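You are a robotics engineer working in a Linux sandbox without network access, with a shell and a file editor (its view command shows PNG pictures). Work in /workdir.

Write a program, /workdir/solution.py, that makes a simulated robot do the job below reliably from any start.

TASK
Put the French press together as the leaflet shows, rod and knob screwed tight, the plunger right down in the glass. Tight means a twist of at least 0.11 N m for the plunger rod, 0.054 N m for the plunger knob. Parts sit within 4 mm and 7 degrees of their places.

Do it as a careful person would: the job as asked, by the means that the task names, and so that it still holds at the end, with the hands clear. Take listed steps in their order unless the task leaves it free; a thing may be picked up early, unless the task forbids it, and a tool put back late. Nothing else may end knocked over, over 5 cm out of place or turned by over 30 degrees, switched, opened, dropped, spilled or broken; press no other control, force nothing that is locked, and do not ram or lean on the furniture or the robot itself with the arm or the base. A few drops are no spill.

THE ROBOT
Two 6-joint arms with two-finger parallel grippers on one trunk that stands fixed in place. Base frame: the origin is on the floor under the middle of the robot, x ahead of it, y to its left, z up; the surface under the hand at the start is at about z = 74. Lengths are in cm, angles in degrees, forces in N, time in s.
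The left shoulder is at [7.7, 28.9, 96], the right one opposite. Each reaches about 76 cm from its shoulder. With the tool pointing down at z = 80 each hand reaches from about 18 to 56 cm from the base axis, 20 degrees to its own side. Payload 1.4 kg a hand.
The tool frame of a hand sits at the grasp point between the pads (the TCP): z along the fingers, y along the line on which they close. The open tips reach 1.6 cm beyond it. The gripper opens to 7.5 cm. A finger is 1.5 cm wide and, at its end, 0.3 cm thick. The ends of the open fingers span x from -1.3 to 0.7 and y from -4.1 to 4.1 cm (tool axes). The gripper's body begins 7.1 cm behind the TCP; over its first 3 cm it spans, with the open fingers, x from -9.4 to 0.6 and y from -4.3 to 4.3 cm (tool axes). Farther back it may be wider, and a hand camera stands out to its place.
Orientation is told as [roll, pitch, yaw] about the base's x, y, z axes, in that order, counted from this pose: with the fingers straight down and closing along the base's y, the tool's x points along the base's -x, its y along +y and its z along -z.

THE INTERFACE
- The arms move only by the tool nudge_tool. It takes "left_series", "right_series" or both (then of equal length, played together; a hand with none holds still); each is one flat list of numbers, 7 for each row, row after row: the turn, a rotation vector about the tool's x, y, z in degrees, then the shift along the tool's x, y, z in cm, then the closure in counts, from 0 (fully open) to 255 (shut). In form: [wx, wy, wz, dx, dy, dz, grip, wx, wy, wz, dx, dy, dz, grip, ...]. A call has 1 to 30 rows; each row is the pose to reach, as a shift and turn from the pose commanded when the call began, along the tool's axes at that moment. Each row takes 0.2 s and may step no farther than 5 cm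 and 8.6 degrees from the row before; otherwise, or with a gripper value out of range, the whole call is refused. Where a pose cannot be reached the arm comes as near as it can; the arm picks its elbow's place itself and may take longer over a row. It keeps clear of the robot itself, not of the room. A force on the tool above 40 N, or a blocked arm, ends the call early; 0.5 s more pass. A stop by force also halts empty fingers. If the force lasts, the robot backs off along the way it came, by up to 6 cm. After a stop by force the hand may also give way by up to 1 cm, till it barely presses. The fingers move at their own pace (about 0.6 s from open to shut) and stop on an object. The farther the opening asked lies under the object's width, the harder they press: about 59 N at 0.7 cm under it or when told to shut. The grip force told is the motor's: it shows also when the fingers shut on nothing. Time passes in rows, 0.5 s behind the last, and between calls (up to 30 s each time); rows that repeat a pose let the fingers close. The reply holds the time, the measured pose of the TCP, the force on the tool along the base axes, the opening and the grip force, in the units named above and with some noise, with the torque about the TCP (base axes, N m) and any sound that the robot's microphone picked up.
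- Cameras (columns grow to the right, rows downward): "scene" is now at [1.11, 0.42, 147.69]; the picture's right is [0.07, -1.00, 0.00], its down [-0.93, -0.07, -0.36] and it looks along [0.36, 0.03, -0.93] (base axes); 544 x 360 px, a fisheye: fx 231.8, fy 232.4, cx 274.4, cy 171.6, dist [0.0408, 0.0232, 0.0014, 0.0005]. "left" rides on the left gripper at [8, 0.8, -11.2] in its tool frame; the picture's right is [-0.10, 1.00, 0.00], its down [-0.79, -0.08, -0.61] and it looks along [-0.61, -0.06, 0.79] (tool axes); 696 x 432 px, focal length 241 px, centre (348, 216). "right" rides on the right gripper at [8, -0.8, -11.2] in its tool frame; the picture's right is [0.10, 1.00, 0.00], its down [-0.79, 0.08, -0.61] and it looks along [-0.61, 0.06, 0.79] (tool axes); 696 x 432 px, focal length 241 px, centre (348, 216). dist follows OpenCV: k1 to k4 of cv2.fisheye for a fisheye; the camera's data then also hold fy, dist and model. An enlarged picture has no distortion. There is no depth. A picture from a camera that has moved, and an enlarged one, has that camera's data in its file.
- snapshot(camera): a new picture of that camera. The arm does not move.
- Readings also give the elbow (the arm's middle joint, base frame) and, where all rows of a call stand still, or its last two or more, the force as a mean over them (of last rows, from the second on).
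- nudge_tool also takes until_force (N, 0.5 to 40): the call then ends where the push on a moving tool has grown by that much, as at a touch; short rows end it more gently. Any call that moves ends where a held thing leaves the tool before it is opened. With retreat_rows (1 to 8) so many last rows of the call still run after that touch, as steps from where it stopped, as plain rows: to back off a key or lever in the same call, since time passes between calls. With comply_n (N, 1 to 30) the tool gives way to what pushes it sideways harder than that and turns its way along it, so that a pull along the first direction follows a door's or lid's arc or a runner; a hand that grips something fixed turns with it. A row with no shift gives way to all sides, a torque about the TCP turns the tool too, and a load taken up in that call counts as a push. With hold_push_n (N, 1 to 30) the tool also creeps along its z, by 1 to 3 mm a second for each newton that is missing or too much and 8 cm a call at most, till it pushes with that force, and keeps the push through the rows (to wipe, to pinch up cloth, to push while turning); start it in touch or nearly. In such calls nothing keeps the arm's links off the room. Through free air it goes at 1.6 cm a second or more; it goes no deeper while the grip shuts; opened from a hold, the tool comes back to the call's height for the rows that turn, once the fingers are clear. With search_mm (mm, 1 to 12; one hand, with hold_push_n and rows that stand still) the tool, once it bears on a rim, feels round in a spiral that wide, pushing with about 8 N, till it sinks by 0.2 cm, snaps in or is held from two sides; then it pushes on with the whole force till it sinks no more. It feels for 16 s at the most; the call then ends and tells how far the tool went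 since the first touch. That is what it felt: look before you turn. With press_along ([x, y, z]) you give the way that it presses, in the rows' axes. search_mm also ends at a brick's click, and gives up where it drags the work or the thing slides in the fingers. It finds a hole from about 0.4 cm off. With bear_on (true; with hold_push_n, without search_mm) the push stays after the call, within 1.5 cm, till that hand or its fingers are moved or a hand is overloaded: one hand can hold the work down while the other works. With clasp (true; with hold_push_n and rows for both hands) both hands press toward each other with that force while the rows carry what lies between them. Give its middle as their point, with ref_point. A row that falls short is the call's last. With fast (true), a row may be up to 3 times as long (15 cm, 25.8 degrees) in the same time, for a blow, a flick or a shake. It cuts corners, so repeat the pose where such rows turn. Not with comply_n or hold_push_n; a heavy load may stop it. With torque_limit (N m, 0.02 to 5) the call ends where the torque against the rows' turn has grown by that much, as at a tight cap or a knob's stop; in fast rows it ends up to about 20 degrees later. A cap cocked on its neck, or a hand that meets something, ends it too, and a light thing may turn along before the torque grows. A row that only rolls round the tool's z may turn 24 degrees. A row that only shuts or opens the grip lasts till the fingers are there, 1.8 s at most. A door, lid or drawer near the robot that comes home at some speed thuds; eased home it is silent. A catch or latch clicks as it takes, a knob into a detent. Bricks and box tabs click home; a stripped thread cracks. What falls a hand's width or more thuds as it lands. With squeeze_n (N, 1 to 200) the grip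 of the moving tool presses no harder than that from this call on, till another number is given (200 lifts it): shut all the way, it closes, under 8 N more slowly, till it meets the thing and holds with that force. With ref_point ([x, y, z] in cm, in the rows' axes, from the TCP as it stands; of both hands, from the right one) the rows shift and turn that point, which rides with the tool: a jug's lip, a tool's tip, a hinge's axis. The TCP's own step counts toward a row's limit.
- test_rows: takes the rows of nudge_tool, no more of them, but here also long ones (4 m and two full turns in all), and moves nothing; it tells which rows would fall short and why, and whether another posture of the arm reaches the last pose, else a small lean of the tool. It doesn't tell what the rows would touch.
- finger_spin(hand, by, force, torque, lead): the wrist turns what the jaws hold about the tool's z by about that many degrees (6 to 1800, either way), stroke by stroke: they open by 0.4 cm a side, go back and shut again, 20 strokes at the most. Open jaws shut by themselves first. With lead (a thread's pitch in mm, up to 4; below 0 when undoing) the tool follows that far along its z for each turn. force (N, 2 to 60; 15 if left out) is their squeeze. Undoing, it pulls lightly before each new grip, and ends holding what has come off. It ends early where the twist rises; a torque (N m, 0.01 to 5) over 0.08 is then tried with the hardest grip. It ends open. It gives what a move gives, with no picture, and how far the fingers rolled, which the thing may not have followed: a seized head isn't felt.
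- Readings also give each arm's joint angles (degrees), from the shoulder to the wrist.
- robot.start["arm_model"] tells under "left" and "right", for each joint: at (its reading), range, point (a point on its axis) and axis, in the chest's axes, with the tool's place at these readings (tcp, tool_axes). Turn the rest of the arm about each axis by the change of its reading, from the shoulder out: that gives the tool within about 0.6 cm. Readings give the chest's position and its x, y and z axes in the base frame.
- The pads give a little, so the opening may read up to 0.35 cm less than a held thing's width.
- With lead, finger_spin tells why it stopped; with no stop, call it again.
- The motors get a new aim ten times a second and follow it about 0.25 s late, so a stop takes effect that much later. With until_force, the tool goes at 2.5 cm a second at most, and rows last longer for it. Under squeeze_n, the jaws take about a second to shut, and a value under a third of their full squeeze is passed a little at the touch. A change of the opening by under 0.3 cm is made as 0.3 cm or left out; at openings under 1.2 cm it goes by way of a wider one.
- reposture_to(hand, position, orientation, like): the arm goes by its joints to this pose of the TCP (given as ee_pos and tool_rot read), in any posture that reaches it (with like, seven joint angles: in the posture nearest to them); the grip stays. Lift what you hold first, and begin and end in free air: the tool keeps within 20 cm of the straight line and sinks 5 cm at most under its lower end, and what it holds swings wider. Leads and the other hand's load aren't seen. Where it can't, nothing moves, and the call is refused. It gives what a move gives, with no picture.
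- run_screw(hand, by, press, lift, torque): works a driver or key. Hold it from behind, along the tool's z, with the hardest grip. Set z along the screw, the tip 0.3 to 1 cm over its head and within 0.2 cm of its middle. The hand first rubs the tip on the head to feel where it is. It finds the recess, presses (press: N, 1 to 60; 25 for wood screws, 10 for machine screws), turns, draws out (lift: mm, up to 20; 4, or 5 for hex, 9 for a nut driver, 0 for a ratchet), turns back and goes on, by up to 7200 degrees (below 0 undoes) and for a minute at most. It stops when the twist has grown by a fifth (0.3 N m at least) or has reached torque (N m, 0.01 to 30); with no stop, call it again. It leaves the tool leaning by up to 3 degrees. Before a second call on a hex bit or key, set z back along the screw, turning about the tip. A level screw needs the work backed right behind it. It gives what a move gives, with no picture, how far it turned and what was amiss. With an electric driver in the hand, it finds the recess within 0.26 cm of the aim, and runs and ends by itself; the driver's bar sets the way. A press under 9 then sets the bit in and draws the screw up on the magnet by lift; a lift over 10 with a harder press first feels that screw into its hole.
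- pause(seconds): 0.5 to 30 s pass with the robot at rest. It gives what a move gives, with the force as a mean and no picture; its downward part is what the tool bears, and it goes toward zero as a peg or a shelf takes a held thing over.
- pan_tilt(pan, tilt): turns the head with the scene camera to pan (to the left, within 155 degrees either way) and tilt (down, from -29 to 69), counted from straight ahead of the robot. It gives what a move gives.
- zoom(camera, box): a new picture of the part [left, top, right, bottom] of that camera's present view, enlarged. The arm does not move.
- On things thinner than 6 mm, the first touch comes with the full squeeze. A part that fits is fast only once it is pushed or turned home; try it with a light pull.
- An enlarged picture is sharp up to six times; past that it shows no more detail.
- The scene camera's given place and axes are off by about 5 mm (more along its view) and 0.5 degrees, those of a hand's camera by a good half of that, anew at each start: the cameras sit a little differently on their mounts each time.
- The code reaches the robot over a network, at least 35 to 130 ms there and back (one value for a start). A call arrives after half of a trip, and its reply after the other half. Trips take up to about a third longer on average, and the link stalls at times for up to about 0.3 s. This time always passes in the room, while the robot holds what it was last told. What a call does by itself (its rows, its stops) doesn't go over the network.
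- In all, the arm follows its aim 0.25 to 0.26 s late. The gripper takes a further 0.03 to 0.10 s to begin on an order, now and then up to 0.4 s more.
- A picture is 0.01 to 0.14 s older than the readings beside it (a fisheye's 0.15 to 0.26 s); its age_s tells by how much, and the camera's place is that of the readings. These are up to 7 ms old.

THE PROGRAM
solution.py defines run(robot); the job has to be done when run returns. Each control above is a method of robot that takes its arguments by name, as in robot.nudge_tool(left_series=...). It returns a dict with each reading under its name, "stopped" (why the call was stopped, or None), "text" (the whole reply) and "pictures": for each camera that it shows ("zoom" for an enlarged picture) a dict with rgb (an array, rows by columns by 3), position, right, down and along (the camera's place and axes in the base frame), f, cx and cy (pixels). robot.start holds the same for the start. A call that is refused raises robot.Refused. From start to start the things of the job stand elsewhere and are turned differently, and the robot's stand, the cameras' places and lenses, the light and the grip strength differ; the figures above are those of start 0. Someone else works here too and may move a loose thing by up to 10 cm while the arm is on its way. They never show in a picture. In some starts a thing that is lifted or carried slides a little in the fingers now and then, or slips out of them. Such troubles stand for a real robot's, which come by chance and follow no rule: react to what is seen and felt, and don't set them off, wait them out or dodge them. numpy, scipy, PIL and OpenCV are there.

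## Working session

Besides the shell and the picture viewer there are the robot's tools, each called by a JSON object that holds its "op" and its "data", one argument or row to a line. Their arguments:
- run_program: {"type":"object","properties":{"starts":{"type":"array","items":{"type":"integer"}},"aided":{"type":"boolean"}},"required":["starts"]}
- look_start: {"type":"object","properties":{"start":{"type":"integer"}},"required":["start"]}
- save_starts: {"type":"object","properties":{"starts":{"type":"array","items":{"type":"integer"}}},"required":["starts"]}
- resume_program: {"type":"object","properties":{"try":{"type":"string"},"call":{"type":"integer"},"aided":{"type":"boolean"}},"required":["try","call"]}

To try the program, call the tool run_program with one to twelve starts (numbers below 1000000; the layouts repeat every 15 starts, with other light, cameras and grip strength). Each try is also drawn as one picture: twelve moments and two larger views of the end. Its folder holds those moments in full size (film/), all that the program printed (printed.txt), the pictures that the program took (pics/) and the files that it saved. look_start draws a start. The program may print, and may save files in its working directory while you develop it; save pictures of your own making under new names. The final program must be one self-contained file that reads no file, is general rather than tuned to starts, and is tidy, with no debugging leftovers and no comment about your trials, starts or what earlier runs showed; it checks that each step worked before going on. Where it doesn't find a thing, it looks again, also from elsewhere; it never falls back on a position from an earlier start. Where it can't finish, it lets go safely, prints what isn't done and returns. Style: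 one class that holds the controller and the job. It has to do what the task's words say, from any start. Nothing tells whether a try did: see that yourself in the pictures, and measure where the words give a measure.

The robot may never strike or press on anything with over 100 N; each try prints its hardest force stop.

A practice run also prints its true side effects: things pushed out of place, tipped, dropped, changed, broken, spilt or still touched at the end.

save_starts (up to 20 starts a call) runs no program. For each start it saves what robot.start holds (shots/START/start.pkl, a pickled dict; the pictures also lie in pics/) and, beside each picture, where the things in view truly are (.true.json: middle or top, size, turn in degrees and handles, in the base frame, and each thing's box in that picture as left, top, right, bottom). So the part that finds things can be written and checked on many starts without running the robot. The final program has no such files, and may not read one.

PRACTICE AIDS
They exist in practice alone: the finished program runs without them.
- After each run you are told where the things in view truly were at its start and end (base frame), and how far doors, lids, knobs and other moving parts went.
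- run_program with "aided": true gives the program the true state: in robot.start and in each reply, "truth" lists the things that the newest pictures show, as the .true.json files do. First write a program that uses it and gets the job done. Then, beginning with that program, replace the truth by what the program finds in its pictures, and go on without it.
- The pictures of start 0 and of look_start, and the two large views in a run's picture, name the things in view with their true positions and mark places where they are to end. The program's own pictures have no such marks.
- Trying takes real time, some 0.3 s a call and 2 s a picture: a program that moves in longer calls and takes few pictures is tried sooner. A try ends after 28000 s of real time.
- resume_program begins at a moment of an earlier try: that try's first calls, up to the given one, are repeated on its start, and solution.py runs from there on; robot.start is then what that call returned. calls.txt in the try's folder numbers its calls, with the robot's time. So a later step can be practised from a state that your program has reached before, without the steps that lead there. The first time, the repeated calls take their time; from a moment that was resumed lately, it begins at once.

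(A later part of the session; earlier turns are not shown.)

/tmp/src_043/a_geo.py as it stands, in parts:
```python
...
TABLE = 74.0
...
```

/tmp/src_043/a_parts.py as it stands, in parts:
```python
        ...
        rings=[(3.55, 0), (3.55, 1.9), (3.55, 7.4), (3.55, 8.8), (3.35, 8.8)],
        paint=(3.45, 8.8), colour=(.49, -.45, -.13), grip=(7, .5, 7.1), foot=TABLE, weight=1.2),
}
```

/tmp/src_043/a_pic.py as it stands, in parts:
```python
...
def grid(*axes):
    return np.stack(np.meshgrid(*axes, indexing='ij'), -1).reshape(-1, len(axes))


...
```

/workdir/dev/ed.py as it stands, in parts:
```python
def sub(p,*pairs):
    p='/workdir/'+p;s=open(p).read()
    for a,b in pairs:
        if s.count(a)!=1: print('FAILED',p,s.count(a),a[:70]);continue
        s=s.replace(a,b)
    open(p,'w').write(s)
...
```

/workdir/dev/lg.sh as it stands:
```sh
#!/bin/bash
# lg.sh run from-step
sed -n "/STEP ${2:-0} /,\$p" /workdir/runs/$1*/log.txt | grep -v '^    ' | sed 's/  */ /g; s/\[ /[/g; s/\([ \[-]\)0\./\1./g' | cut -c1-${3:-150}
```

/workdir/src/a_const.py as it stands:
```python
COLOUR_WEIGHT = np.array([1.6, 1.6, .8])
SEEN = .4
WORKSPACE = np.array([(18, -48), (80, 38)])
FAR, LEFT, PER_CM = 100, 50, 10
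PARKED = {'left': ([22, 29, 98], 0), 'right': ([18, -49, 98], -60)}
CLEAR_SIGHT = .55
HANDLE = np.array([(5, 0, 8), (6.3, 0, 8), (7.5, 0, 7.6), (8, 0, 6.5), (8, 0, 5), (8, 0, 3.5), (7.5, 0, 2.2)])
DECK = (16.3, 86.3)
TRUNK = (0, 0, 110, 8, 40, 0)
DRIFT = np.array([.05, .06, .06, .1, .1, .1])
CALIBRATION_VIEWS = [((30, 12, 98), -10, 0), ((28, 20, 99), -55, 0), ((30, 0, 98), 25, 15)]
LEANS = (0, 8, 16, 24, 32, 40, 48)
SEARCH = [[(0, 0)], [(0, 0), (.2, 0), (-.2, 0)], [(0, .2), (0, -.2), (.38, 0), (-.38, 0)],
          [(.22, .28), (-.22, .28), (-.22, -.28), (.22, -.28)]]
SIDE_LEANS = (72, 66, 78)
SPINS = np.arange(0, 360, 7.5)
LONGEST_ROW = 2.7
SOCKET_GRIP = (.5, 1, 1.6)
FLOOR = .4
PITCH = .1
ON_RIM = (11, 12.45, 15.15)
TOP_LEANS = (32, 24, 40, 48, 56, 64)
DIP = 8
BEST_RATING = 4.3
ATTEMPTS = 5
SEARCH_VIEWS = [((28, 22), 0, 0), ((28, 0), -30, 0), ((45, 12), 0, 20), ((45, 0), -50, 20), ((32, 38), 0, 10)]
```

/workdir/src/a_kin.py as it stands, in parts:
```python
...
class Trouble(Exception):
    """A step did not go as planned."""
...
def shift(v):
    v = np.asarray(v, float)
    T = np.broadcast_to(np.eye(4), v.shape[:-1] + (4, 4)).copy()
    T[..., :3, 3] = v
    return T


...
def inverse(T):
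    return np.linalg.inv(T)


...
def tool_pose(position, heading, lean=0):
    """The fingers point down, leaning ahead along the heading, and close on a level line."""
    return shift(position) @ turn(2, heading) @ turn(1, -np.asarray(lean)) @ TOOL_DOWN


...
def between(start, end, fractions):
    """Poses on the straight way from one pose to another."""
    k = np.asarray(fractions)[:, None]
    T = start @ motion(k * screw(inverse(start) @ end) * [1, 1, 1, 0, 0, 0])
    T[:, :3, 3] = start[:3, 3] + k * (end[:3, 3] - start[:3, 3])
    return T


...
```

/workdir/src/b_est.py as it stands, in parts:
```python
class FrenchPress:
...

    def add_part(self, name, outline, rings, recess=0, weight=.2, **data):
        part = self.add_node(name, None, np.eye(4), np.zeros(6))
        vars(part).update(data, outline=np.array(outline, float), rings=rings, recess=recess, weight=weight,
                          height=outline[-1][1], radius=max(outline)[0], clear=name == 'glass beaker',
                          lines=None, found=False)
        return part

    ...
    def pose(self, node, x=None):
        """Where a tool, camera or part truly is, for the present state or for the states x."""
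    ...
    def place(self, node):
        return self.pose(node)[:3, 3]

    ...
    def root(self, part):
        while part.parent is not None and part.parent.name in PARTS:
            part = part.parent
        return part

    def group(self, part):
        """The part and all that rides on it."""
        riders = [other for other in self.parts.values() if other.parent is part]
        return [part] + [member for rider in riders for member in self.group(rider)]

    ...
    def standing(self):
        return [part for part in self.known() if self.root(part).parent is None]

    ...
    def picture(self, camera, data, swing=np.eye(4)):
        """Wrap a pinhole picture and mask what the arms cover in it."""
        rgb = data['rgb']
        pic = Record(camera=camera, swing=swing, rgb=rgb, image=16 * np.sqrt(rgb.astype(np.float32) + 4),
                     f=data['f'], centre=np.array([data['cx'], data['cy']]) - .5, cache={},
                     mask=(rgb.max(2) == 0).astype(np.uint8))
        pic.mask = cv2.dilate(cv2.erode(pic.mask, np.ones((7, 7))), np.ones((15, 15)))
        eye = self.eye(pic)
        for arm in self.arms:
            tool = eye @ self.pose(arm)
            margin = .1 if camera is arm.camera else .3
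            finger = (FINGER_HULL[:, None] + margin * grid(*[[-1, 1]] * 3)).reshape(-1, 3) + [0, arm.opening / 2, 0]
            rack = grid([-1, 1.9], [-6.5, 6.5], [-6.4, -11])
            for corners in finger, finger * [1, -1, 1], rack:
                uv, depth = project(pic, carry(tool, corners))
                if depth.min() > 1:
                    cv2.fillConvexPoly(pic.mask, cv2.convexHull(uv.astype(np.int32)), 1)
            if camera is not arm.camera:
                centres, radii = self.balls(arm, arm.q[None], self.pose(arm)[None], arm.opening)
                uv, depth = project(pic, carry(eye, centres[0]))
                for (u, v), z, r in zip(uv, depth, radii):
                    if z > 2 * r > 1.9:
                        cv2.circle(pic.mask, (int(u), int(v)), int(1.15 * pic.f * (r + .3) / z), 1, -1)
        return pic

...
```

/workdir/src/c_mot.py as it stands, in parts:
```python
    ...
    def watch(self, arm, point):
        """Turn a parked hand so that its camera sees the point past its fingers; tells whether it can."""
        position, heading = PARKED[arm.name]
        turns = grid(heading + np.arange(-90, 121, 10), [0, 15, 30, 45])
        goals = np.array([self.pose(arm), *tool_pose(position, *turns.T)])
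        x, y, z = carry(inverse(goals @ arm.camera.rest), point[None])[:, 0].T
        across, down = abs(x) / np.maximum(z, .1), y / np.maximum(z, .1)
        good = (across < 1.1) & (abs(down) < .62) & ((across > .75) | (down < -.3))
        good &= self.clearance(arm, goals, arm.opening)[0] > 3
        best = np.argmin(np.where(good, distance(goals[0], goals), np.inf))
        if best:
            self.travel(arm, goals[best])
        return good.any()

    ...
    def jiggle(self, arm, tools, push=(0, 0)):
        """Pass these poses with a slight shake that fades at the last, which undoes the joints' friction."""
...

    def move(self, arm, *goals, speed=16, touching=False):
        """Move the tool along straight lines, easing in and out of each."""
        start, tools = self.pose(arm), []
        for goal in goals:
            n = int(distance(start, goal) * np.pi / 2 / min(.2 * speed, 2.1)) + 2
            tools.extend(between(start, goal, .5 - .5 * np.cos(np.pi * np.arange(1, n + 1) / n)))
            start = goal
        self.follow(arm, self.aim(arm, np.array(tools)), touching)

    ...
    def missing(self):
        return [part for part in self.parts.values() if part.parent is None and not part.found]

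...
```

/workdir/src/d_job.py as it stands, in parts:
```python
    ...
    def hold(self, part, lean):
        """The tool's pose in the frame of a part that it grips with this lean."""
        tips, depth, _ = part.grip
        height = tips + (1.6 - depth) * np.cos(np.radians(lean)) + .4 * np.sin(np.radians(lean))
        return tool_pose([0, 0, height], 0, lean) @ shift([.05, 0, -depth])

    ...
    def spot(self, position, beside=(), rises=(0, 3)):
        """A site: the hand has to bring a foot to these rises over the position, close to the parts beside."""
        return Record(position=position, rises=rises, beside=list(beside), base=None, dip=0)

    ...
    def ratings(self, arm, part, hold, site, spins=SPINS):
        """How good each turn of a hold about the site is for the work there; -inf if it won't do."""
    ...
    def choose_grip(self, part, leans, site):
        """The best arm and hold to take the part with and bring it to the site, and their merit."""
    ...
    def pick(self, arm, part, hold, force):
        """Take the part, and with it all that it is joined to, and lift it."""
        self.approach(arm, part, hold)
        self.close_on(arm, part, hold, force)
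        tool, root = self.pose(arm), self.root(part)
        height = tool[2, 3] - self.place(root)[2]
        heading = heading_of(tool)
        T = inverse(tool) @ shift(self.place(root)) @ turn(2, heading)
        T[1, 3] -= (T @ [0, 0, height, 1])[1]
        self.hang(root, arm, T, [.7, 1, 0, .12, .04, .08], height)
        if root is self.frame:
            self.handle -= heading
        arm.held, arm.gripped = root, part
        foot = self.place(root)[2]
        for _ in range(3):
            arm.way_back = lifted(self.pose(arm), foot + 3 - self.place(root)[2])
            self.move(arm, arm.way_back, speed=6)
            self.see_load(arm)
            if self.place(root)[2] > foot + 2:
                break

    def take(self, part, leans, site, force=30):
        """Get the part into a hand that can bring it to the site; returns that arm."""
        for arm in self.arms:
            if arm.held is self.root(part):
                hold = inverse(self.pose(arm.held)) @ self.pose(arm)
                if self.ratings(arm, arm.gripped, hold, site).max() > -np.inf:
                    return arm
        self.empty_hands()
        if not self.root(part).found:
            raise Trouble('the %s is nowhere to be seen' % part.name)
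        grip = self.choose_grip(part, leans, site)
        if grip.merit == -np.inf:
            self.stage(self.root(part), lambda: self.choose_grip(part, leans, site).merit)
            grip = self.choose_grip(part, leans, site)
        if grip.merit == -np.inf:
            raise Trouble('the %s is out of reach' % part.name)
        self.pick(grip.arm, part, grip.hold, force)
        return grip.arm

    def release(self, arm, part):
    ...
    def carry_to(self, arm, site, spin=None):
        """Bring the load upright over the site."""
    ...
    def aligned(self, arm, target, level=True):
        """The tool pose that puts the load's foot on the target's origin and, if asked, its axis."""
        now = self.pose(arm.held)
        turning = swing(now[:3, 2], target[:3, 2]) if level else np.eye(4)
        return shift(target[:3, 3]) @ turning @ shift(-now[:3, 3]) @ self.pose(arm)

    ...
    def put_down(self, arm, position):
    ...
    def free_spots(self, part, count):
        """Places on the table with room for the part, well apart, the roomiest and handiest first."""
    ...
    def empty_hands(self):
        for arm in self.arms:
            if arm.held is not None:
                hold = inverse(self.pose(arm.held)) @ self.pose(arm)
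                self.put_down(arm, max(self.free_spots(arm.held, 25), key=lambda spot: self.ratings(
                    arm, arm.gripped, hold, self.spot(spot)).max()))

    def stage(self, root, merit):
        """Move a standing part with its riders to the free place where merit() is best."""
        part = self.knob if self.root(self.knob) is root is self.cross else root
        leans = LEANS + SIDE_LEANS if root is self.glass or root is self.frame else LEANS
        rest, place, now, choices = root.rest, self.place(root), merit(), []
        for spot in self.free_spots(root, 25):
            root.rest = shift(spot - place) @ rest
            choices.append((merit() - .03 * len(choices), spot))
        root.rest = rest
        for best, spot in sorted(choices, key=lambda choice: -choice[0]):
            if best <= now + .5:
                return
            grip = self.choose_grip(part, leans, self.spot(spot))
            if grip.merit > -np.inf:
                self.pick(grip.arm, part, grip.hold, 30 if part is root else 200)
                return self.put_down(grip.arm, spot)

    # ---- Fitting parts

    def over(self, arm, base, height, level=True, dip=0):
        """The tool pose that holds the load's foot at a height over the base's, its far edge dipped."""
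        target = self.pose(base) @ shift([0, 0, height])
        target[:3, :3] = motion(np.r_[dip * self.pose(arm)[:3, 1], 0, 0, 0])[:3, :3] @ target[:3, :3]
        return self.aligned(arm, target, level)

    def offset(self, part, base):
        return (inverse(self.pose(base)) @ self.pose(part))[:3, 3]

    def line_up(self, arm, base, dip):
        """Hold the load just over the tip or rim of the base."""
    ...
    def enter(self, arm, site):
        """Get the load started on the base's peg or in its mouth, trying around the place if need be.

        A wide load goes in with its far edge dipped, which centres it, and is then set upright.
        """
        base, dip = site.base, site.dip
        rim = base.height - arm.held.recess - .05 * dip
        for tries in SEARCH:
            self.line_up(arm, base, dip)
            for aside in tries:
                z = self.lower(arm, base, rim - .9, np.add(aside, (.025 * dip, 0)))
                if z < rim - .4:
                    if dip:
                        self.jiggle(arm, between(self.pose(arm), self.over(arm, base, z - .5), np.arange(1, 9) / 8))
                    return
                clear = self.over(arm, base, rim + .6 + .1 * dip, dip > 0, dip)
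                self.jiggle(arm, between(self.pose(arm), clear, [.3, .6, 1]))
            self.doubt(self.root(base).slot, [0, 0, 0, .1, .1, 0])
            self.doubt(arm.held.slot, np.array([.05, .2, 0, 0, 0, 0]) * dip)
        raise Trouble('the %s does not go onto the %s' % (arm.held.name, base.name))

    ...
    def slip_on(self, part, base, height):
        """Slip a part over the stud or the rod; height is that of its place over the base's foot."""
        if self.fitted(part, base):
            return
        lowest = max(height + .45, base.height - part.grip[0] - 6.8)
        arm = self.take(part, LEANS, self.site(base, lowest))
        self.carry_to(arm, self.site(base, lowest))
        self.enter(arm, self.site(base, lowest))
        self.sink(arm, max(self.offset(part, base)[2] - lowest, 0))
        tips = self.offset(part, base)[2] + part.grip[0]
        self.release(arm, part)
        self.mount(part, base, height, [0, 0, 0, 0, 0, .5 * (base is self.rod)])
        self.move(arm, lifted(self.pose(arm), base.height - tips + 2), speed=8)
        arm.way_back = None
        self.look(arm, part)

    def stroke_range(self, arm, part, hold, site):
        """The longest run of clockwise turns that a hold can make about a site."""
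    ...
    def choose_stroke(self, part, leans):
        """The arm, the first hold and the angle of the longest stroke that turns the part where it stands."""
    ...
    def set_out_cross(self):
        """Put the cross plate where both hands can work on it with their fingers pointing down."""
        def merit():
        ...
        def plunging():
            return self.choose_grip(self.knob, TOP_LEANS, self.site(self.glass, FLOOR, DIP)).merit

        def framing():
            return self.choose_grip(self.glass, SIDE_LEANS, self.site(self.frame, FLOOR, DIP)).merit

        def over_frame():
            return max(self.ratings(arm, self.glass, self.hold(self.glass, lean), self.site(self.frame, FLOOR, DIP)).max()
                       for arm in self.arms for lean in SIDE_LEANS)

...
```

```bash
cd /workdir; sed -n 331,640p src/d_job.py; cat dev/hook.py; cat dev/mk.sh
```

```text
        """Turn the gripped part clockwise while pressing on it; tells whether the twist reached the torque."""
        start, axis = self.pose(arm), self.place(part)
        self.jiggle(arm, np.array([start] * (1 + press // 10)), (0, press))
        stopped = self.follow(arm, self.around(arm, axis, -degrees), True, push=press, torque_limit=torque)
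        if not stopped:
            self.jiggle(arm, np.array([self.pose(arm)] * (1 + press // 10)), (press, 0))
        self.doubt(self.cross.slot, np.array([0, 0, 0, 1, 1, 0]) * (.2 + .012 * press))
        return stopped

    def comes_along(self, arm):
        """Pull lightly, and see whether the stack follows the hand up."""
        start = self.pose(arm)
        self.move(arm, lifted(start, 3), speed=6, touching=True)
        half = (self.place(arm)[2] - start[2, 3]) / 2
        pics = self.views(self.place(self.cross) + [0, 0, 4], 12, arm)
        state = self.x.copy(), self.P.copy()
        self.x[self.cross.slot.stop - 1] += half
        self.doubt(self.cross.slot, [1, 1, 0, .2, .2, half])
        self.best_scores(pics, self.group(self.cross))
        height = self.place(self.cross)[2] - TABLE
        self.x, self.P = state
        return height > 1.1 * half

    def start_thread(self, part, base):
        """Set the part on the threaded end of the base, make sure that it has caught, and give it a first turn."""
        if self.fitted(part, base):
            return
        arm = self.take(part, LEANS[2:], self.site(base, base.height), 200)
        site = self.site(base, base.height)
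        spins = self.stroke_range(arm, part, inverse(self.pose(part)) @ self.pose(arm), site)
        if len(spins) < 4:
            self.empty_hands()
            raise Trouble('there is no room to turn the %s' % part.name)
        for aside in sum(SEARCH, []):
            self.carry_to(arm, site, spins[0])
            self.line_up(arm, base, 0)
            self.lower(arm, base, base.height - 1, aside)
            self.stroke(arm, base, 15, 4)
            seated = self.pose(arm)
            if self.comes_along(arm):
                break
        else:
            raise Trouble('the %s does not catch on the %s' % (part.name, base.name))
        self.move(arm, lifted(seated, .5), speed=4, touching=True)
        self.jiggle(arm, between(self.pose(arm), seated, [.5, 1]))
        self.stroke(arm, base, spins[0] - spins[-1] - 15, 4)
        self.release(arm, part)
        self.mount(part, base, base.height - .4, [1, 1, 0, 0, 0, .15])
        self.doubt(self.cross.slot, [0, 0, 0, .4, .4, 0])
        self.best_scores(self.views(self.place(part), 8, arm), self.standing(), part)
        self.look(arm, part)
        self.withdraw(arm, part)

    def choose_stroke(self, part, leans):
        """The arm, the first hold and the angle of the longest stroke that turns the part where it stands."""
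        best, site = Record(merit=-np.inf), self.spot(self.place(part), rises=(0,))
        for arm in self.arms:
            for lean in leans:
                hold = self.hold(part, lean)
                spins = self.stroke_range(arm, part, hold, site)
                if len(spins) > 2 and len(spins) - .2 * lean > best.merit:
                    best = Record(merit=len(spins) - .2 * lean, arm=arm, hold=turn(2, spins[0]) @ hold,
                                  sweep=spins[0] - spins[-1])
        return best

    def screw_home(self, part, seat, twists):
        """Turn the part until each of the twists, pairs of press and torque, has been felt."""
        grip = self.choose_stroke(part, LEANS[:4])
        if grip.merit == -np.inf:
            raise Trouble('there is no room to turn the %s' % part.name)
        arm = grip.arm
        self.approach(arm, part, grip.hold)
        felt = turned = 0
        while felt < len(twists):
            if turned > 11 * 360:
                raise Trouble('the %s does not come tight' % part.name)
            self.close_on(arm, part, grip.hold, 200)
            start, angle = self.pose(arm), min(grip.sweep, 45) if felt else grip.sweep
            felt = felt + 1 if self.stroke(arm, part, angle, *twists[felt]) else 0
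            self.release(arm, part)
            self.x[part.slot.stop - 1] -= np.clip(self.offset(part, part.parent)[2] - seat, 0, PITCH * angle / 360)
            self.doubt(part.slot, [.2, .2, 0, 0, 0, .02])
            self.look(arm, part)
            turned += max(angle, 90)
            if felt < len(twists):
                back = screw(start @ inverse(self.pose(arm)))[2]
                self.follow(arm, self.around(arm, self.place(part), (back + 30) % 360 - 30))
        self.mount(part, part.parent, seat)
        self.withdraw(arm, part)

    def socket(self):
        return Record(**{**vars(self.rod), 'grip': SOCKET_GRIP})

    def tighten_rod(self):
        """The fingers slip on the thin rod, so its socket is turned until the whole stack turns on the table."""
        socket = self.socket()
        grip = self.choose_stroke(socket, [55])
        if grip.merit > -np.inf:
            self.approach(grip.arm, socket, grip.hold)
            self.close_on(grip.arm, socket, grip.hold, 200)
            self.stroke(grip.arm, socket, min(grip.sweep, 30), 21)
            self.release(grip.arm, socket)
            self.look(grip.arm, socket)
            self.withdraw(grip.arm, socket)

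    def insert(self, part, leans, base, force):
        """Take a part and sink it, with all that it is joined to, to the floor of the base."""
        root = self.root(part)
        arm = self.take(part, leans, self.site(base, FLOOR, DIP), force)
        self.carry_to(arm, self.site(base, FLOOR, DIP))
        self.enter(arm, self.site(base, FLOOR, DIP))
        for _ in range(3):
            self.sink(arm, self.offset(root, base)[2] - FLOOR + .3)
            height = self.offset(root, base)[2]
            if height < FLOOR + .6:
                break
            self.jiggle(arm, between(self.pose(arm), self.over(arm, base, height + .5), [.3, .6, 1]))
        if height > FLOOR + 2.5:
            raise Trouble('the %s sticks in the %s' % (root.name, base.name))
        self.release(arm, part)
        self.mount(root, base, FLOOR, [0, 0, 0, 0, 0, .3])
        return arm

    def plunge(self):
        """Put the plunger into the glass, on whose rim the guard, lid and bush stay behind."""
        if self.cross.parent is not self.glass:
            arm = self.insert(self.knob, TOP_LEANS, self.glass, 200)
            for part, height in zip((self.guard, self.lid, self.bush), ON_RIM):
                self.mount(part, self.glass, height)
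            self.look(arm, self.knob)
            self.withdraw(arm, self.knob)

    def frame_glass(self):
        if self.glass.parent is not self.frame:
            arm = self.insert(self.glass, SIDE_LEANS, self.frame, 40)
            self.withdraw(arm, self.glass)
            self.look(arm, self.glass)

    def check_seats(self):
        """Measure how high each loose member of the press sits, and shake them down if one is not home."""
        parts = [self.cross, self.guard, self.lid, self.bush]
        seats = [FLOOR, *ON_RIM]
        if self.glass.parent is self.frame:
            parts, seats = parts + [self.glass], seats + [FLOOR]
        self.park_both()
        self.best_scores([self.scene_picture(self.place(self.guard))], self.standing())
        pics = self.views(self.place(self.guard), 7)
        for part, seat in zip(parts, seats):
            self.mount(part, part.parent, seat, [0, 0, 0, 0, 0, .4])
        scores = self.best_scores(pics, self.standing())
        gaps = [self.offset(part, part.parent)[2] - seat for part, seat in zip(parts, seats)]
        if max(gaps) > .45 or not all(scores[part.name] > SEEN for part in (self.knob, self.lid)):
            self.shake_down()
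            raise Trouble('the parts of the press are not all home')

    def shake_down(self):
        """Hold the knob, rock it a little and press it down."""
        grip = self.choose_grip(self.knob, TOP_LEANS, self.spot(self.place(self.cross), self.group(self.root(self.knob))))
        if grip.merit > -np.inf:
            arm = grip.arm
            self.approach(arm, self.knob, grip.hold)
            self.close_on(arm, self.knob, grip.hold, 200)
            self.jiggle(arm, shift(circle(.2, 0)) @ self.pose(arm), (0, 8))
            self.jiggle(arm, self.pose(arm)[None], (8, 0))
            self.release(arm, self.knob)
            self.withdraw(arm, self.knob)

    # ---- The job

    def back_off(self):
        """Find out what the hands still hold, and take them back to where they were last clear."""
        for arm in self.arms:
            if arm.held is not None:
                self.grip(arm, 0)
                if abs(arm.opening - arm.gripped.grip[2]) > .45:
                    arm.held.found, arm.held.parent, arm.held = False, None, None
            if arm.way_back is not None:
                if arm.held is None:
                    self.grip(arm, arm.opening + 1.8)
                goal, arm.way_back = arm.way_back, None
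                self.move(arm, goal, speed=6, touching=True)

    def attempt(self, step):
        """Do a step, and again from a fresh look if it goes wrong."""
        for count in range(ATTEMPTS):
            try:
                if count:
                    self.back_off()
                    self.survey()
                    self.search()
                return step()
            except self.troubles as trouble:
                print('Trouble: %s.' % trouble)
        raise Trouble('it went wrong %d times' % ATTEMPTS)

    def let_go(self):
        """Set down what the hands hold and take them away, as far as that can be done safely."""
        for action in self.back_off, self.empty_hands, self.lower_loads, self.park_both:
            try:
                action()
            except self.troubles as trouble:
                print('Trouble while letting go: %s.' % trouble)

    def lower_loads(self):
        """Let down a load that could not be carried to a free place right where it is."""
        for arm in self.arms:
            if arm.held is not None:
                self.sink(arm, max(self.place(arm.held)[2] - TABLE, 0))
                self.stand(arm.held, self.place(arm.held), .5)
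                self.release(arm, arm.gripped)
                self.withdraw(arm, arm.gripped)

    def prepare(self):
        self.robot.pan_tilt(pan=-6, tilt=58)
        self.view = self.robot.snapshot(camera='scene')['pictures']['scene']
        self.survey()
        for arm in self.arms:
            self.calibrate(arm)
        self.search()
        if self.missing():
            raise Trouble('the %s is nowhere to be seen' % self.missing()[0].name)

    def set_out_cross(self):
        """Put the cross plate where both hands can work on it with their fingers pointing down."""
        def merit():
            place = self.place(self.cross)
            reach = max(np.linalg.norm((place - shoulder(side))[:2]) for side in (1, -1))
            spot = self.spot(place + [0, 0, 2.55], [self.cross], (0,))
            turns = [max(len(self.stroke_range(arm, part, self.hold(part, lean), spot)) for arm in self.arms)
                     for part, lean in ((self.rod, 8), (self.socket(), 55))]
            room = max(self.ratings(arm, self.gold, self.hold(self.gold, 0), spot).max() for arm in self.arms)
            return (room + .1 * turns[0] + .7 * min(turns[1], 5) - .3 * max(reach - 38, 0) - .8 * max(reach - 46, 0)
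                    - .7 * max(32 - place[0], 0))

        self.empty_hands()
        self.stage(self.cross, merit)

    def set_out_glass(self):
        """See to it that the plunger can be put into the glass and the glass into the frame."""
        def plunging():
            return self.choose_grip(self.knob, TOP_LEANS, self.site(self.glass, FLOOR, DIP)).merit

        def framing():
            return self.choose_grip(self.glass, SIDE_LEANS, self.site(self.frame, FLOOR, DIP)).merit

        def over_frame():
            return max(self.ratings(arm, self.glass, self.hold(self.glass, lean), self.site(self.frame, FLOOR, DIP)).max()
                       for arm in self.arms for lean in SIDE_LEANS)

        self.empty_hands()
        if over_frame() == -np.inf:
            self.stage(self.frame, over_frame)
        if min(plunging(), framing()) < 5:
            self.stage(self.glass, lambda: max(plunging(), -20) + max(framing(), -10))

    def steps(self):
        cross, rod, knob = self.cross, self.rod, self.knob
        return [
            ('find the parts', self.prepare),
            ('set out the cross plate', self.set_out_cross),
            ('silver mesh onto the cross plate', lambda: self.slip_on(self.silver, cross, .8)),
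            ('red spacer onto the silver mesh', lambda: self.slip_on(self.red, cross, 1.2)),
            ('gold mesh onto the red spacer', lambda: self.slip_on(self.gold, cross, 1.6)),
            ('spiral plate onto the gold mesh', lambda: self.slip_on(self.spiral, cross, 2)),
            ('rod onto the stud', lambda: self.start_thread(rod, cross)),
            ('screw the rod down', lambda: self.screw_home(rod, 2.55, [(12, .06), (12, .06)])),
            ('tighten the rod', self.tighten_rod),
            ('splash guard onto the rod', lambda: self.slip_on(self.guard, rod, 1.25)),
            ('lid onto the rod', lambda: self.slip_on(self.lid, rod, 2.7)),
            ('guide bush onto the rod', lambda: self.slip_on(self.bush, rod, 5.4)),
            ('knob onto the rod', lambda: self.start_thread(knob, rod)),
            ('screw the knob tight', lambda: self.screw_home(knob, 15.85, [(8, .06), (26, .16), (26, .16)])),
            ('set out the glass', self.set_out_glass),
            ('plunger into the glass', self.plunge),
            ('glass into the frame', self.frame_glass),
            ('see that all is home', self.check_seats)]

    def run(self):
        steps = self.steps()
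        for number, (name, step) in enumerate(steps):
            try:
                self.attempt(step)
            except Trouble as trouble:
                self.let_go()
                print('Stopped at "%s": %s.' % (name, trouble))
                print('Not done: %s.' % '; '.join(left for left, _ in steps[number:]))
                return
        print('The French press is put together.')


def run(robot):
    FrenchPress(robot).run()


import pickle, time, os, traceback, copy
np.set_printoptions(precision=2,suppress=True,linewidth=170)
class Tap:
    def __init__(s,r): s.r=r;s.start=r.start;s.Refused=r.Refused;s.n=0;s.truth={t['name']:t for t in r.start.get('truth',[])};s.fresh=set();s.last=r.start;s.pics=0
    def __getattr__(s,k):
        def f(**a):
            o=getattr(s.r,k)(**a);s.n+=1
            if 'left_ee_pos' in o: s.last=o
            if o.get('truth'): s.truth.update({t['name']:t for t in o['truth']});s.fresh={t['name'] for t in o['truth']}
            return o
        return f
LOG=open('log.txt','w',buffering=1)
SEND=open('send.txt','w',buffering=1)
def log(*a): print(*a,file=LOG)
_print=print
def print(*a,**k):
    if 'file' in k: _print(*a,**k)
    else: _print('>>',*a,file=LOG)
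def overlay(J,pic):
    im=(255*(pic.rgb/255.)**.65).astype('uint8')
    for e in J.edges(pic,J.known(),step=7):
        for u,v in e.uv: cv2.circle(im,(int(u*16),int(v*16)),8,(0,255,255),-1,cv2.LINE_AA,4)
    return im
def sn(n): return n.split()[1][:3] if n.split()[0] in('plunger','press','guide','splash','copper') else n[:3]
class Dev(FrenchPress):
    k=0
    def near_base(s,a): return min([p for p in s.standing() if p.parent is None],key=lambda p:np.linalg.norm((s.place(p)-s.place(a))[:2]))
    def miss(s,p): return (s.pose(p)@[0,0,p.height/2,1])[:3]-s.robot.truth.get(p.name,{'centre':np.nan})['centre']
    def state(s): return {k:v for k,v in vars(s).items() if k not in('robot','troubles')}
    def observe(s,pic,parts,moved=None):
        if not parts or parts[0].name=='fingers': return super().observe(pic,parts)
        s.k+=1;before=[s.pose(a) for a in s.arms];held=[a for a in s.arms if a.held is not None]
        rel=[s.place(a.held)-s.place(s.near_base(a)) for a in held]
        if SAVE:
            st={k:v for k,v in s.state().items() if k not in('room','view','observe')};c=pic.cache;im=pic.image;pic.cache={};pic.image=None;vs=[a.view for a in s.arms];s.left.view=s.right.view=None
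            pickle.dump((st,pic,parts),open('o%03d.pkl'%s.k,'wb'));pic.cache=c;pic.image=im;s.left.view,s.right.view=vs
        sc=super().observe(pic,parts,moved);a=s.left if pic.camera.name=='left' else s.right
        d=screw(inverse(before[a is s.right])@s.pose(a))
        log('  o%d c%d %s f%d'%(s.k,s.robot.n,pic.camera.name[0],pic.f),' '.join('%s%02d'%(sn(n),v*100) for n,v in sc.items() if v==v),'| %.1f %.2f'%(np.linalg.norm(d[:3]),np.linalg.norm(d[3:])),
            *['load %s'%(s.place(h.held)-s.place(s.near_base(h))-r) for h,r in zip(held,rel)],*['E%s'%(s.miss(h.held)-s.miss(s.near_base(h))) for h in held if s.robot.truth and h.held.name in s.robot.fresh])
        cv2.imwrite('v%03d.jpg'%s.k,overlay(s,pic)[...,::-1],[1,88])
        return sc
    def play(s,arm,moves,**k):
        q=arm.q.copy();c=arm.command
        try: return super().play(arm,moves,**k)
        finally:
            x=[l for l in s.robot.last['text'].splitlines() if not l.startswith(('clock','left_','right_','chest','head','left joints','right joints'))]
            lag=backward(arm.side,forward(arm.side,c)[0]@motion(moves[-1]))-arm.q if c is not None else None
            print('c%d %s n%d'%(s.robot.n,arm.name[0],len(moves)),'dq',arm.q-q,'lag',lag,'F',arm.force,'z %.2f w %.2f'%(s.place(arm)[2],arm.opening),*x,file=SEND)
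            if x and 'torque grew' not in x[0]: log('  c%d'%s.robot.n,*x)
    def settle(s,arm,goal,*a,**k):
        n=s.robot.n;super().settle(arm,goal,*a,**k);e=(goal-s.pose(arm))[:3,3];(abs(e).max()>.2) and log('  settle',e,s.robot.n-n)
    def pick(s,arm,part,tool,*a,**k):
        log(' pick',arm.name,part.name,'lean %.0f'%np.degrees(np.arccos(-tool[2,2])),'q',backward(arm.side,shift(s.place(part))@tool).round(0));super().pick(arm,part,tool,*a,**k);log('  width',arm.opening,s.robot.last[arm.name+'_grip_force'])
    def route(s,arm,goal):
        t=time.time();r=super().route(arm,goal);(time.time()-t>.8) and log('  route',arm.name[0],len(r),goal[:3,3].round(0),'%.1fs'%(time.time()-t));return r
    def lower(s,arm,base,h,aside):
        z=super().lower(arm,base,h,aside);log('  LOWER',np.round(aside,2),s.offset(arm.held,base)-[0,0,h+.9]);return z
    def sink(s,arm,d):
        z=s.place(arm)[2];super().sink(arm,d);log('  SINK %.1f of %.1f'%(z-s.place(arm)[2],d),arm.force)
    def stroke(s,arm,part,deg,press,torque=None):
        p=s.place(arm);r=super().stroke(arm,part,deg,press,torque);log('  STROKE',arm.name[0],deg,press,r,s.place(arm)-p,'h %.2f'%s.offset(part,part.parent or part)[2]);return r
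    def comes_along(s,arm):
        f=s.observe;L=[]
        def g(*a): r=f(*a);L.append(s.place(s.cross)[2]-74);return r
        s.observe=g
        try: r=super().comes_along(arm)
        finally: del s.observe
        log('  PULL',r,np.array(L));return r
    def put_down(s,arm,p): log(' PUT',arm.held.name,p);super().put_down(arm,p)
    def back_off(s): log(' RECOVER call',s.robot.n,traceback.format_exc().count('ValueError'));super().back_off()
    def check_seats(s):
        try: super().check_seats()
        finally: log('  SEATS',np.array([s.offset(p,p.parent)[2] for p in(s.cross,s.guard,s.lid,s.bush,s.glass)])-[FLOOR,*ON_RIM,FLOOR])
    def search(s): super().search();log(' found',[(sn(p.name),s.place(p)[:2].round()) for p in s.standing() if p.parent is None],'missing',[p.name for p in s.missing()])
def refresh(J):
    F=FrenchPress(Record(Refused=Trouble,start=pickle.load(open("/workdir/shots/0/start.pkl","rb"))))
    for k,v in vars(F).items(): vars(J).setdefault(k,v)
    for n,p in F.parts.items():
        for k,v in vars(p).items():
            if (k in PARTS[n] and k!='foot') or k in('recess','height','radius','weight') or not hasattr(J.parts[n],k): setattr(J.parts[n],k,v)
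    for a,b in zip(F.arms,J.arms):
        for k,v in vars(a).items(): vars(b).setdefault(k,v)
def run(robot):
    robot=Tap(robot);J=Dev.__new__(Dev) if RESUME else Dev(robot);J.robot=robot;first=0;J.troubles=Trouble,robot.Refused
    if RESUME:
        vars(J).update(pickle.load(open(RESUME,'rb')));first=int(RESUME[-6:-4]);robot.n=J.calls;refresh(J)
    for i,(nm,step) in enumerate(J.steps()):
        if i<first: continue

        J.calls=robot.n;pickle.dump(J.state(),open('s%02d.pkl'%i,'wb'));log('STEP',i,'call',robot.n,'t',robot.last.get('clock'))
        if i>=LAST: break
        try: J.attempt(step) if hasattr(J,'attempt') else step()
        except Exception: log(traceback.format_exc());_print('failed at step',i,traceback.format_exc().splitlines()[-1]);J.let_go();break
        if robot.truth: log('  err',' '.join('%s%s'%(sn(p.name),(J.pose(p)@[0,0,p.height/2,1])[:3]-robot.truth[p.name]['centre']) for p in J.group(J.root(J.cross))[-4:]),[(sn(p.name),robot.truth[p.name]["foot_top_z"]) for p in J.group(J.root(J.cross))[-2:]],'rel',[(robot.truth[a]['yaw']-robot.truth[b]['yaw'])%360 for a,b in(('plunger rod','cross plate'),('plunger knob','plunger rod'))])
#!/bin/bash
# mk.sh LAST [RESUME] [SAVE]
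cd /workdir/src; cat a_geo.py a_parts.py a_const.py a_kin.py a_pic.py b_est.py c_mot.py d_job.py ../dev/hook.py > ../solution.py
echo "LAST=${1:-99};RESUME='${2}';SAVE=${3:-1}" >> ../solution.py; python3 -m py_compile ../solution.py
```

```bash
cd /workdir; cp -r src /tmp/src_047; cat dev/ed.py; head -c 600 runs/047_start10/calls.txt; echo; ls runs/047_start10 | grep -v '^[ov][0-9]' ; grep -n "STEP 1[0-2]" runs/047_start10/log.txt; grep -n "STEP 1[4-7]" runs/047_start14/log.txt; df -h /workdir | tail -1
python3 - <<'E'
exec(open('/workdir/dev/ed.py').read())
sub('src/b_est.py',("rack = grid([-1, 1.9], [-6.5, 6.5], [-6.4, -11])","rack = grid([-1, 1.9], [-3.7, 3.7], [-6.4, -11])"))
sub('src/c_mot.py',("""        across, down = abs(x) / np.maximum(z, .1), y / np.maximum(z, .1)
        good = (across < 1.1) & (abs(down) < .62) & ((across > .75) | (down < -.3))
""","""        across, down, margin = np.array([abs(x), y, 5 + 0 * z]) / np.maximum(z, .1)
        blocked = (down > -.15 - margin) & (across < np.minimum(down + .45, .85) + margin)
        good = (across < 1.1) & (abs(down) < .62) & ~blocked
"""))
sub('src/d_job.py',("""                if z < rim - .4:
                    if dip:
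                        self.jiggle(arm, between(self.pose(arm), self.over(arm, base, z - .5), np.arange(1, 9) / 8))
                    return
""","""                if dip and z < rim + .45:
                    self.glide(arm, self.over(arm, base, min(z - .5, rim - 1.2)), 8)
                    z = self.offset(arm.held, base)[2] + .3
                if z < rim - .4:
                    return
"""),
("if min(plunging(), framing()) < 5:","if min(plunging(), framing()) < 6.5:"))
E
grep -n "self.jiggle(arm, between" src/*.py
```

```text
def sub(p,*pairs):
    p='/workdir/'+p;s=open(p).read()
    for a,b in pairs:
        if s.count(a)!=1: print('FAILED',p,s.count(a),a[:70]);continue
        s=s.replace(a,b)
    open(p,'w').write(s)
def cut(p,a,b,new):
    p='/workdir/'+p;s=open(p).read();i=s.index(a);j=s.index(b,i) if b else len(s);open(p,'w').write(s[:i]+new+s[j:])
1 1.5 s pan_tilt
2 1.7 s snapshot
3 2.5 s reposture_to
4 6.2 s nudge_tool
5 7.0 s reposture_to
6 11.0 s nudge_tool
7 11.2 s zoom
8 11.3 s zoom
9 11.4 s zoom
10 11.6 s zoom
11 11.7 s zoom
12 11.9 s zoom
13 20.9 s nudge_tool
14 21.1 s snapshot
15 25.4 s nudge_tool
16 25.6 s snapshot
17 31.1 s nudge_tool
18 31.2 s snapshot
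19 37.2 s nudge_tool
20 43.9 s nudge_tool
21 45.0 s nudge_tool
22 45.1 s snapshot
23 49.3 s nudge_tool
24 49.4 s snapshot
25 55.0 s nudge_tool
26 55.1 s snapshot
27 62.1 s nudge_tool
28 64.7 s nudge_tool
29 67.4 s nudge_tool
30 74.2 s nudge_tool
31 77.0 s nudge_tool
32 77.1 s s
calls.txt
film
film.png
log.txt
pics
printed.txt
s00.pkl
s01.pkl
s02.pkl
s03.pkl
s04.pkl
s05.pkl
s06.pkl
s07.pkl
s08.pkl
s09.pkl
s10.pkl
s11.pkl
send.txt
solution.py
208:STEP 10 call 421 t 989.6
227:STEP 11 call 455 t 1063.4
331:STEP 14 call 696 t 1666.5
333:STEP 15 call 696 t 1666.5
508:STEP 16 call 1051 t 2507.9
529:STEP 17 call 1092 t 2608.3
/dev/vda        252G   14G   68G  17% /
src/c_mot.py:351:            self.jiggle(arm, between(self.pose(arm), goal, [.5, 1]))
src/d_job.py:169:        self.jiggle(arm, between(self.pose(arm), self.aligned(arm, shift(position - [0, 0, .15]), False), [.3, .6, 1]))
src/d_job.py:251:        self.jiggle(arm, between(above, goal, np.linspace(-2, steps, steps + 3).clip(0) / steps))
src/d_job.py:271:                self.jiggle(arm, between(self.pose(arm), clear, [.3, .6, 1]))
src/d_job.py:281:            self.jiggle(arm, between(self.pose(arm), goal, np.arange(1, 5) / 4))
src/d_job.py:376:        self.jiggle(arm, between(self.pose(arm), seated, [.5, 1]))
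src/d_job.py:448:            self.jiggle(arm, between(self.pose(arm), self.over(arm, base, height + .5), [.3, .6, 1]))
```

```bash
cd /workdir; python3 - <<'E'
exec(open('/workdir/dev/ed.py').read())
sub('src/c_mot.py',("self.jiggle(arm, between(self.pose(arm), goal, [.5, 1]))","self.glide(arm, goal, 2)"),
("""    def move(self, arm, *goals,""","""    def glide(self, arm, goal, steps):
        \"\"\"A short, exact move.\"\"\"
        self.jiggle(arm, between(self.pose(arm), goal, np.arange(1, steps + 1) / steps))

    def move(self, arm, *goals,"""))
sub('src/d_job.py',
("self.jiggle(arm, between(self.pose(arm), self.aligned(arm, shift(position - [0, 0, .15]), False), [.3, .6, 1]))","self.glide(arm, self.aligned(arm, shift(position - [0, 0, .15]), False), 3)"),
("""                clear = self.over(arm, base, rim + .6 + .1 * dip, dip > 0, dip)
                self.jiggle(arm, between(self.pose(arm), clear, [.3, .6, 1]))
""","""                self.glide(arm, self.over(arm, base, rim + .6 + .1 * dip, dip > 0, dip), 3)
"""),
("self.jiggle(arm, between(self.pose(arm), goal, np.arange(1, 5) / 4))","self.glide(arm, goal, 4)"),
("self.jiggle(arm, between(self.pose(arm), seated, [.5, 1]))","self.glide(arm, seated, 2)"),
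("self.jiggle(arm, between(self.pose(arm), self.over(arm, base, height + .5), [.3, .6, 1]))","self.glide(arm, self.over(arm, base, height + .5), 3)"),
# wall grip
("return tool_pose([0, 0, height], 0, lean) @ shift([.05, 0, -depth])","return tool_pose([0, part.wall, height], 0, lean) @ shift([.05, 0, -depth])"),
("T[1, 3] -= (T @ [0, 0, height, 1])[1]","T[1, 3] -= (T @ [0, part.wall, height, 1])[1]"),
# take
("""    def take(self, part, leans, site, force=30):
        \"\"\"Get the part into a hand that can bring it to the site; returns that arm.\"\"\"
        for arm in self.arms:
            if arm.held is self.root(part):
                hold = inverse(self.pose(arm.held)) @ self.pose(arm)
                if self.ratings(arm, arm.gripped, hold, site).max() > -np.inf:
                    return arm
        self.empty_hands()
        if not self.root(part).found:
            raise Trouble('the %s is nowhere to be seen' % part.name)
        grip = self.choose_grip(part, leans, site)
        if grip.merit == -np.inf:
            self.stage(self.root(part), lambda: self.choose_grip(part, leans, site).merit)
            grip = self.choose_grip(part, leans, site)
        if grip.merit == -np.inf:
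            raise Trouble('the %s is out of reach' % part.name)
        self.pick(grip.arm, part, grip.hold, force)
        return grip.arm
""","""    def take(self, part, leans, force, base, lowest, dip=0):
        \"\"\"Get the part into a hand that can bring it to the base; returns that arm and the site.\"\"\"
        def best_grip():
            return self.choose_grip(part, leans, self.site(base, lowest, dip))

        self.insist(part, base)
        site = self.site(base, lowest, dip)
        for arm in self.arms:
            if arm.held is self.root(part) and self.ratings(arm, arm.gripped, self.present_hold(arm), site).max() > NO_WAY:
                return arm, site
        self.empty_hands()
        self.make_room([part, base], lambda: best_grip().merit)
        grip = best_grip()
        self.pick(grip.arm, part, grip.hold, force)
        return grip.arm, self.site(base, lowest, dip)

    def insist(self, *parts):
        for part in parts:
            if not self.root(part).found:
                raise Trouble('the %s is nowhere to be seen' % part.name)

    def present_hold(self, arm):
        return inverse(self.pose(arm.held)) @ self.pose(arm)
"""),
("""        hold = inverse(self.pose(arm.held)) @ self.pose(arm)
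        if spin is None:""","""        hold = self.present_hold(arm)
        if spin is None:"""),
("""                hold = inverse(self.pose(arm.held)) @ self.pose(arm)
                self.put_down(arm, max(self.free_spots(arm.held, 25), key=lambda spot: self.ratings(
                    arm, arm.gripped, hold, self.spot(spot)).max()))
""","""                spots, hold = self.free_spots(arm.held, 25), self.present_hold(arm)
                merits = [self.ratings(arm, arm.gripped, hold, self.spot(spot)).max() for spot in spots]
                self.put_down(arm, spots[np.argmax(merits)])
"""),
("""        part = self.knob if self.root(self.knob) is root is self.cross else root
        leans = LEANS + SIDE_LEANS if root is self.glass or root is self.frame else LEANS
""","""        part, leans = root, LEANS
        if root is self.cross:
            part = next(part for part in (self.knob, self.rod, self.silver, root) if self.root(part) is root)
        if root is self.glass:
            leans = SIDE_LEANS if self.cross.parent is root else LEANS + SIDE_LEANS
"""),
("""                return self.put_down(grip.arm, spot)
""","""                return self.put_down(grip.arm, spot)

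    def make_room(self, parts, merit):
        \"\"\"If merit() shows no way to work with these parts, move them or their neighbours until it does.\"\"\"
        def gap(root):
            return min(np.linalg.norm((self.place(root) - self.place(part))[:2]) for part in parts)

        loose = [part for part in self.standing() if part.parent is None and (part.foot == TABLE or not gap(part))]
        loose.sort(key=gap)
        while merit() == NO_WAY:
            if not loose:
                raise Trouble('there is no room to work with the %s' % parts[0].name)
            self.stage(loose.pop(0), merit)
"""),
("""        arm = self.take(part, LEANS, self.site(base, lowest))
        self.carry_to(arm, self.site(base, lowest))
        self.enter(arm, self.site(base, lowest))
""","""        arm, site = self.take(part, LEANS, 30, base, lowest)
        self.carry_to(arm, site)
        self.enter(arm, site)
"""),
("""        arm = self.take(part, LEANS[2:], self.site(base, base.height), 200)
        site = self.site(base, base.height)
        spins = self.stroke_range(arm, part, inverse(self.pose(part)) @ self.pose(arm), site)
        if len(spins) < 4:
            self.empty_hands()
""","""        arm, site = self.take(part, LEANS[2:], 200, base, base.height)
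        spins = self.stroke_range(arm, part, self.present_hold(arm), site)
        if len(spins) < 4:
            self.set_out_cross()
"""),
("""        grip = self.choose_stroke(part, LEANS[:4])
        if grip.merit == -np.inf:
            raise Trouble('there is no room to turn the %s' % part.name)
        arm = grip.arm
""","""        self.insist(part)
        self.make_room([part], lambda: self.choose_stroke(part, LEANS[:4]).merit)
        grip = self.choose_stroke(part, LEANS[:4])
        arm = grip.arm
"""),
("""        arm = self.take(part, leans, self.site(base, FLOOR, DIP), force)
        self.carry_to(arm, self.site(base, FLOOR, DIP))
        self.enter(arm, self.site(base, FLOOR, DIP))
""","""        arm, site = self.take(part, leans, force, base, FLOOR, DIP)
        self.carry_to(arm, site)
        self.enter(arm, site)
"""),
("spot = self.spot(place + [0, 0, 2.55], [self.cross], (0,))","spot = self.spot(place + [0, 0, 2.55], self.group(self.cross), (0,))"),
("""        self.empty_hands()
        self.stage(self.cross, merit)""","""        self.insist(self.cross)
        self.empty_hands()
        self.stage(self.cross, merit)"""),
("""        self.empty_hands()
        if over_frame()""","""        self.insist(self.cross, self.glass, self.frame)
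        self.empty_hands()
        if over_frame()"""),
("""        if self.missing():
            raise Trouble('the %s is nowhere to be seen' % self.missing()[0].name)
""","""        self.insist(*self.parts.values())
"""),
)
sub('src/c_mot.py',("""            hold = inverse(self.pose(arm.held)) @ self.pose(arm)
            hold[:3, 3] = 0""","""            hold = self.present_hold(arm)
            hold[:3, 3] = 0"""))
sub('src/b_est.py',("def add_part(self, name, outline, rings, recess=0, weight=.2, **data):","def add_part(self, name, outline, rings, recess=0, wall=0, weight=.2, **data):"),
("rings=rings, recess=recess, weight=weight,\n                          height=outline[-1][1], radius=max(outline)[0], clear=name == 'glass beaker',\n                          lines=None, found=False)",
 "rings=rings, recess=recess, wall=wall,\n                          weight=weight, height=outline[-1][1], radius=max(outline)[0],\n                          clear=name == 'glass beaker', lines=None, found=False)"))
sub('src/a_parts.py',("grip=(7, .5, 7.1), foot=TABLE, weight=1.2)","grip=(7.4, .9, .3), wall=3.45, foot=TABLE, weight=1.2)"))
s=open('/workdir/src/d_job.py').read().replace('-np.inf','NO_WAY');open('/workdir/src/d_job.py','w').write(s)
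sub('src/a_const.py',("BEST_RATING = 4.3\n","BEST_RATING, NO_WAY = 4.3, -np.inf\n"))
E
grep -n "NO_WAY" src/d_job.py | head -40; dev/lg.sh 047_start10 11 200 | head -30
```

```text
41:        return np.where(room > .5, merit, NO_WAY)
45:        best = Record(merit=NO_WAY)
116:            if arm.held is self.root(part) and self.ratings(arm, arm.gripped, self.present_hold(arm), site).max() > NO_WAY:
146:            if merits.max() == NO_WAY:
194:        score[low < 1.2] = NO_WAY
196:        while len(spots) < count and score.max() > NO_WAY:
198:            score[np.linalg.norm(places - spots[-1], axis=1) < 5] = NO_WAY
224:            if grip.merit > NO_WAY:
235:        while merit() == NO_WAY:
405:        best, site = Record(merit=NO_WAY), self.spot(self.place(part), rises=(0,))
447:        if grip.merit > NO_WAY:
508:        if grip.merit > NO_WAY:
601:        if over_frame() == NO_WAY:
STEP 11 call 455 t 1063.4
 pick right guide bush lean 24 q [10. 54. 77. 24. 91. 2.]
 o155 c459 r f240 bus08 fra69 | .1 .06
 o156 c460 s f1325 bus04 kno91 fra71 | .0 .00
 o157 c460 r f240 bus08 fra70 | .0 .01
>> Trouble: the guide bush is not where it was.
 RECOVER call 460 0
 o158 c470 s f748 cro58 sil71 red69 gol68 spi73 rod78 gua61 lid77 bus01 kno75 gla66 fra74 | .2 .03
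 o159 c472 l f240 cro53 sil69 red56 gol48 spi72 rod71 gua82 lid79 gla56 fra75 | .1 .06
 o160 c474 l f240 gla68 fra71 | .4 .25
 o161 c475 l f962 bus65 | .0 .00
 found [('cro', array([33., .])), ('bus', array([82., -25.])), ('kno', array([37., -5.])), ('gla', array([49., -41.])), ('fra', array([53., -9.]))] missing []
>> Trouble: the guide bush is out of reach.
 RECOVER call 476 0
 o162 c482 s f748 cro55 sil73 red63 gol69 spi71 rod79 gua62 lid77 bus34 kno76 gla67 fra74 | .0 .01
 o163 c484 l f240 cro66 sil70 red58 gol33 spi68 rod79 gua85 lid78 gla54 fra75 | .2 .07
 o164 c486 l f240 gla70 fra72 | .2 .10
 o165 c487 l f962 bus59 | .0 .00
 found [('cro', array([33., .])), ('bus', array([82., -25.])), ('kno', array([37., -5.])), ('gla', array([49., -41.])), ('fra', array([53., -9.]))] missing []
>> Trouble: the guide bush is out of reach.
 RECOVER call 488 0
 o166 c494 s f748 cro58 sil74 red62 gol70 spi69 rod78 gua63 lid77 bus35 kno76 gla67 fra75 | .0 .01
 o167 c496 l f240 cro59 sil71 red61 gol45 spi73 rod77 gua79 lid77 gla53 fra74 | .2 .09
 o168 c497 l f697 bus27 | .0 .00
 o169 c499 l f240 gla67 fra71 | .2 .11
 o170 c500 l f962 bus55 | .0 .00
 found [('cro', array([33., .])), ('bus', array([82., -27.])), ('kno', array([37., -5.])), ('gla', array([49., -41.])), ('fra', array([53., -9.]))] missing []
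>> Trouble: the guide bush is out of reach.
 RECOVER call 501 0
 o171 c507 s f748 cro59 sil75 red60 gol71 spi72 rod78 gua64 lid77 bus18 kno76 gla67 fra74 | .0 .00
```

```bash
cd /workdir; dev/lg.sh 047_start10 11 200 | tail -22 | cut -c1-200; cat dev/sh.py; python3 dev/sh.py 047_start10 158 160 161 165
```

```text
>> Trouble: the guide bush is out of reach.
 RECOVER call 488 0
 o166 c494 s f748 cro58 sil74 red62 gol70 spi69 rod78 gua63 lid77 bus35 kno76 gla67 fra75 | .0 .01
 o167 c496 l f240 cro59 sil71 red61 gol45 spi73 rod77 gua79 lid77 gla53 fra74 | .2 .09
 o168 c497 l f697 bus27 | .0 .00
 o169 c499 l f240 gla67 fra71 | .2 .11
 o170 c500 l f962 bus55 | .0 .00
 found [('cro', array([33., .])), ('bus', array([82., -27.])), ('kno', array([37., -5.])), ('gla', array([49., -41.])), ('fra', array([53., -9.]))] missing []
>> Trouble: the guide bush is out of reach.
 RECOVER call 501 0
 o171 c507 s f748 cro59 sil75 red60 gol71 spi72 rod78 gua64 lid77 bus18 kno76 gla67 fra74 | .0 .00
 o172 c509 l f240 cro60 sil69 red64 gol52 spi67 rod72 gua79 lid79 gla53 fra76 | .1 .04
 o173 c511 l f240 gla71 fra72 | .1 .08
 o174 c512 l f962 bus55 | .0 .00
 found [('cro', array([33., -.])), ('bus', array([82., -27.])), ('kno', array([37., -5.])), ('gla', array([49., -41.])), ('fra', array([53., -9.]))] missing []
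>> Trouble: the guide bush is out of reach.
Traceback (most recent call last):
 File "solution.py", line 1862, in run
 File "solution.py", line 1669, in attempt
<run_path>.Trouble: it went wrong 5 times

 RECOVER call 513 0
import sys,cv2,numpy as np
# sh.py run n1 n2 ... : sheet of overlays (prefix r for raw picture)
exec(open('/workdir/dev/h.py').read())
run=glob.glob(f'/workdir/runs/{sys.argv[1]}*')[0];ims=[]
for a in sys.argv[2:]:
    if a[0]=='r': ims.append((255*(pickle.load(open(f'{run}/o{int(a[1:]):03d}.pkl','rb'))[1].rgb/255.)**.65).astype('uint8'))
    else: ims.append(cv2.imread(f'{run}/v{int(a):03d}.jpg')[...,::-1])
sheet(ims,2 if len(ims)<5 else 3,size=(696,432) if len(ims)<5 else (520,330))
```

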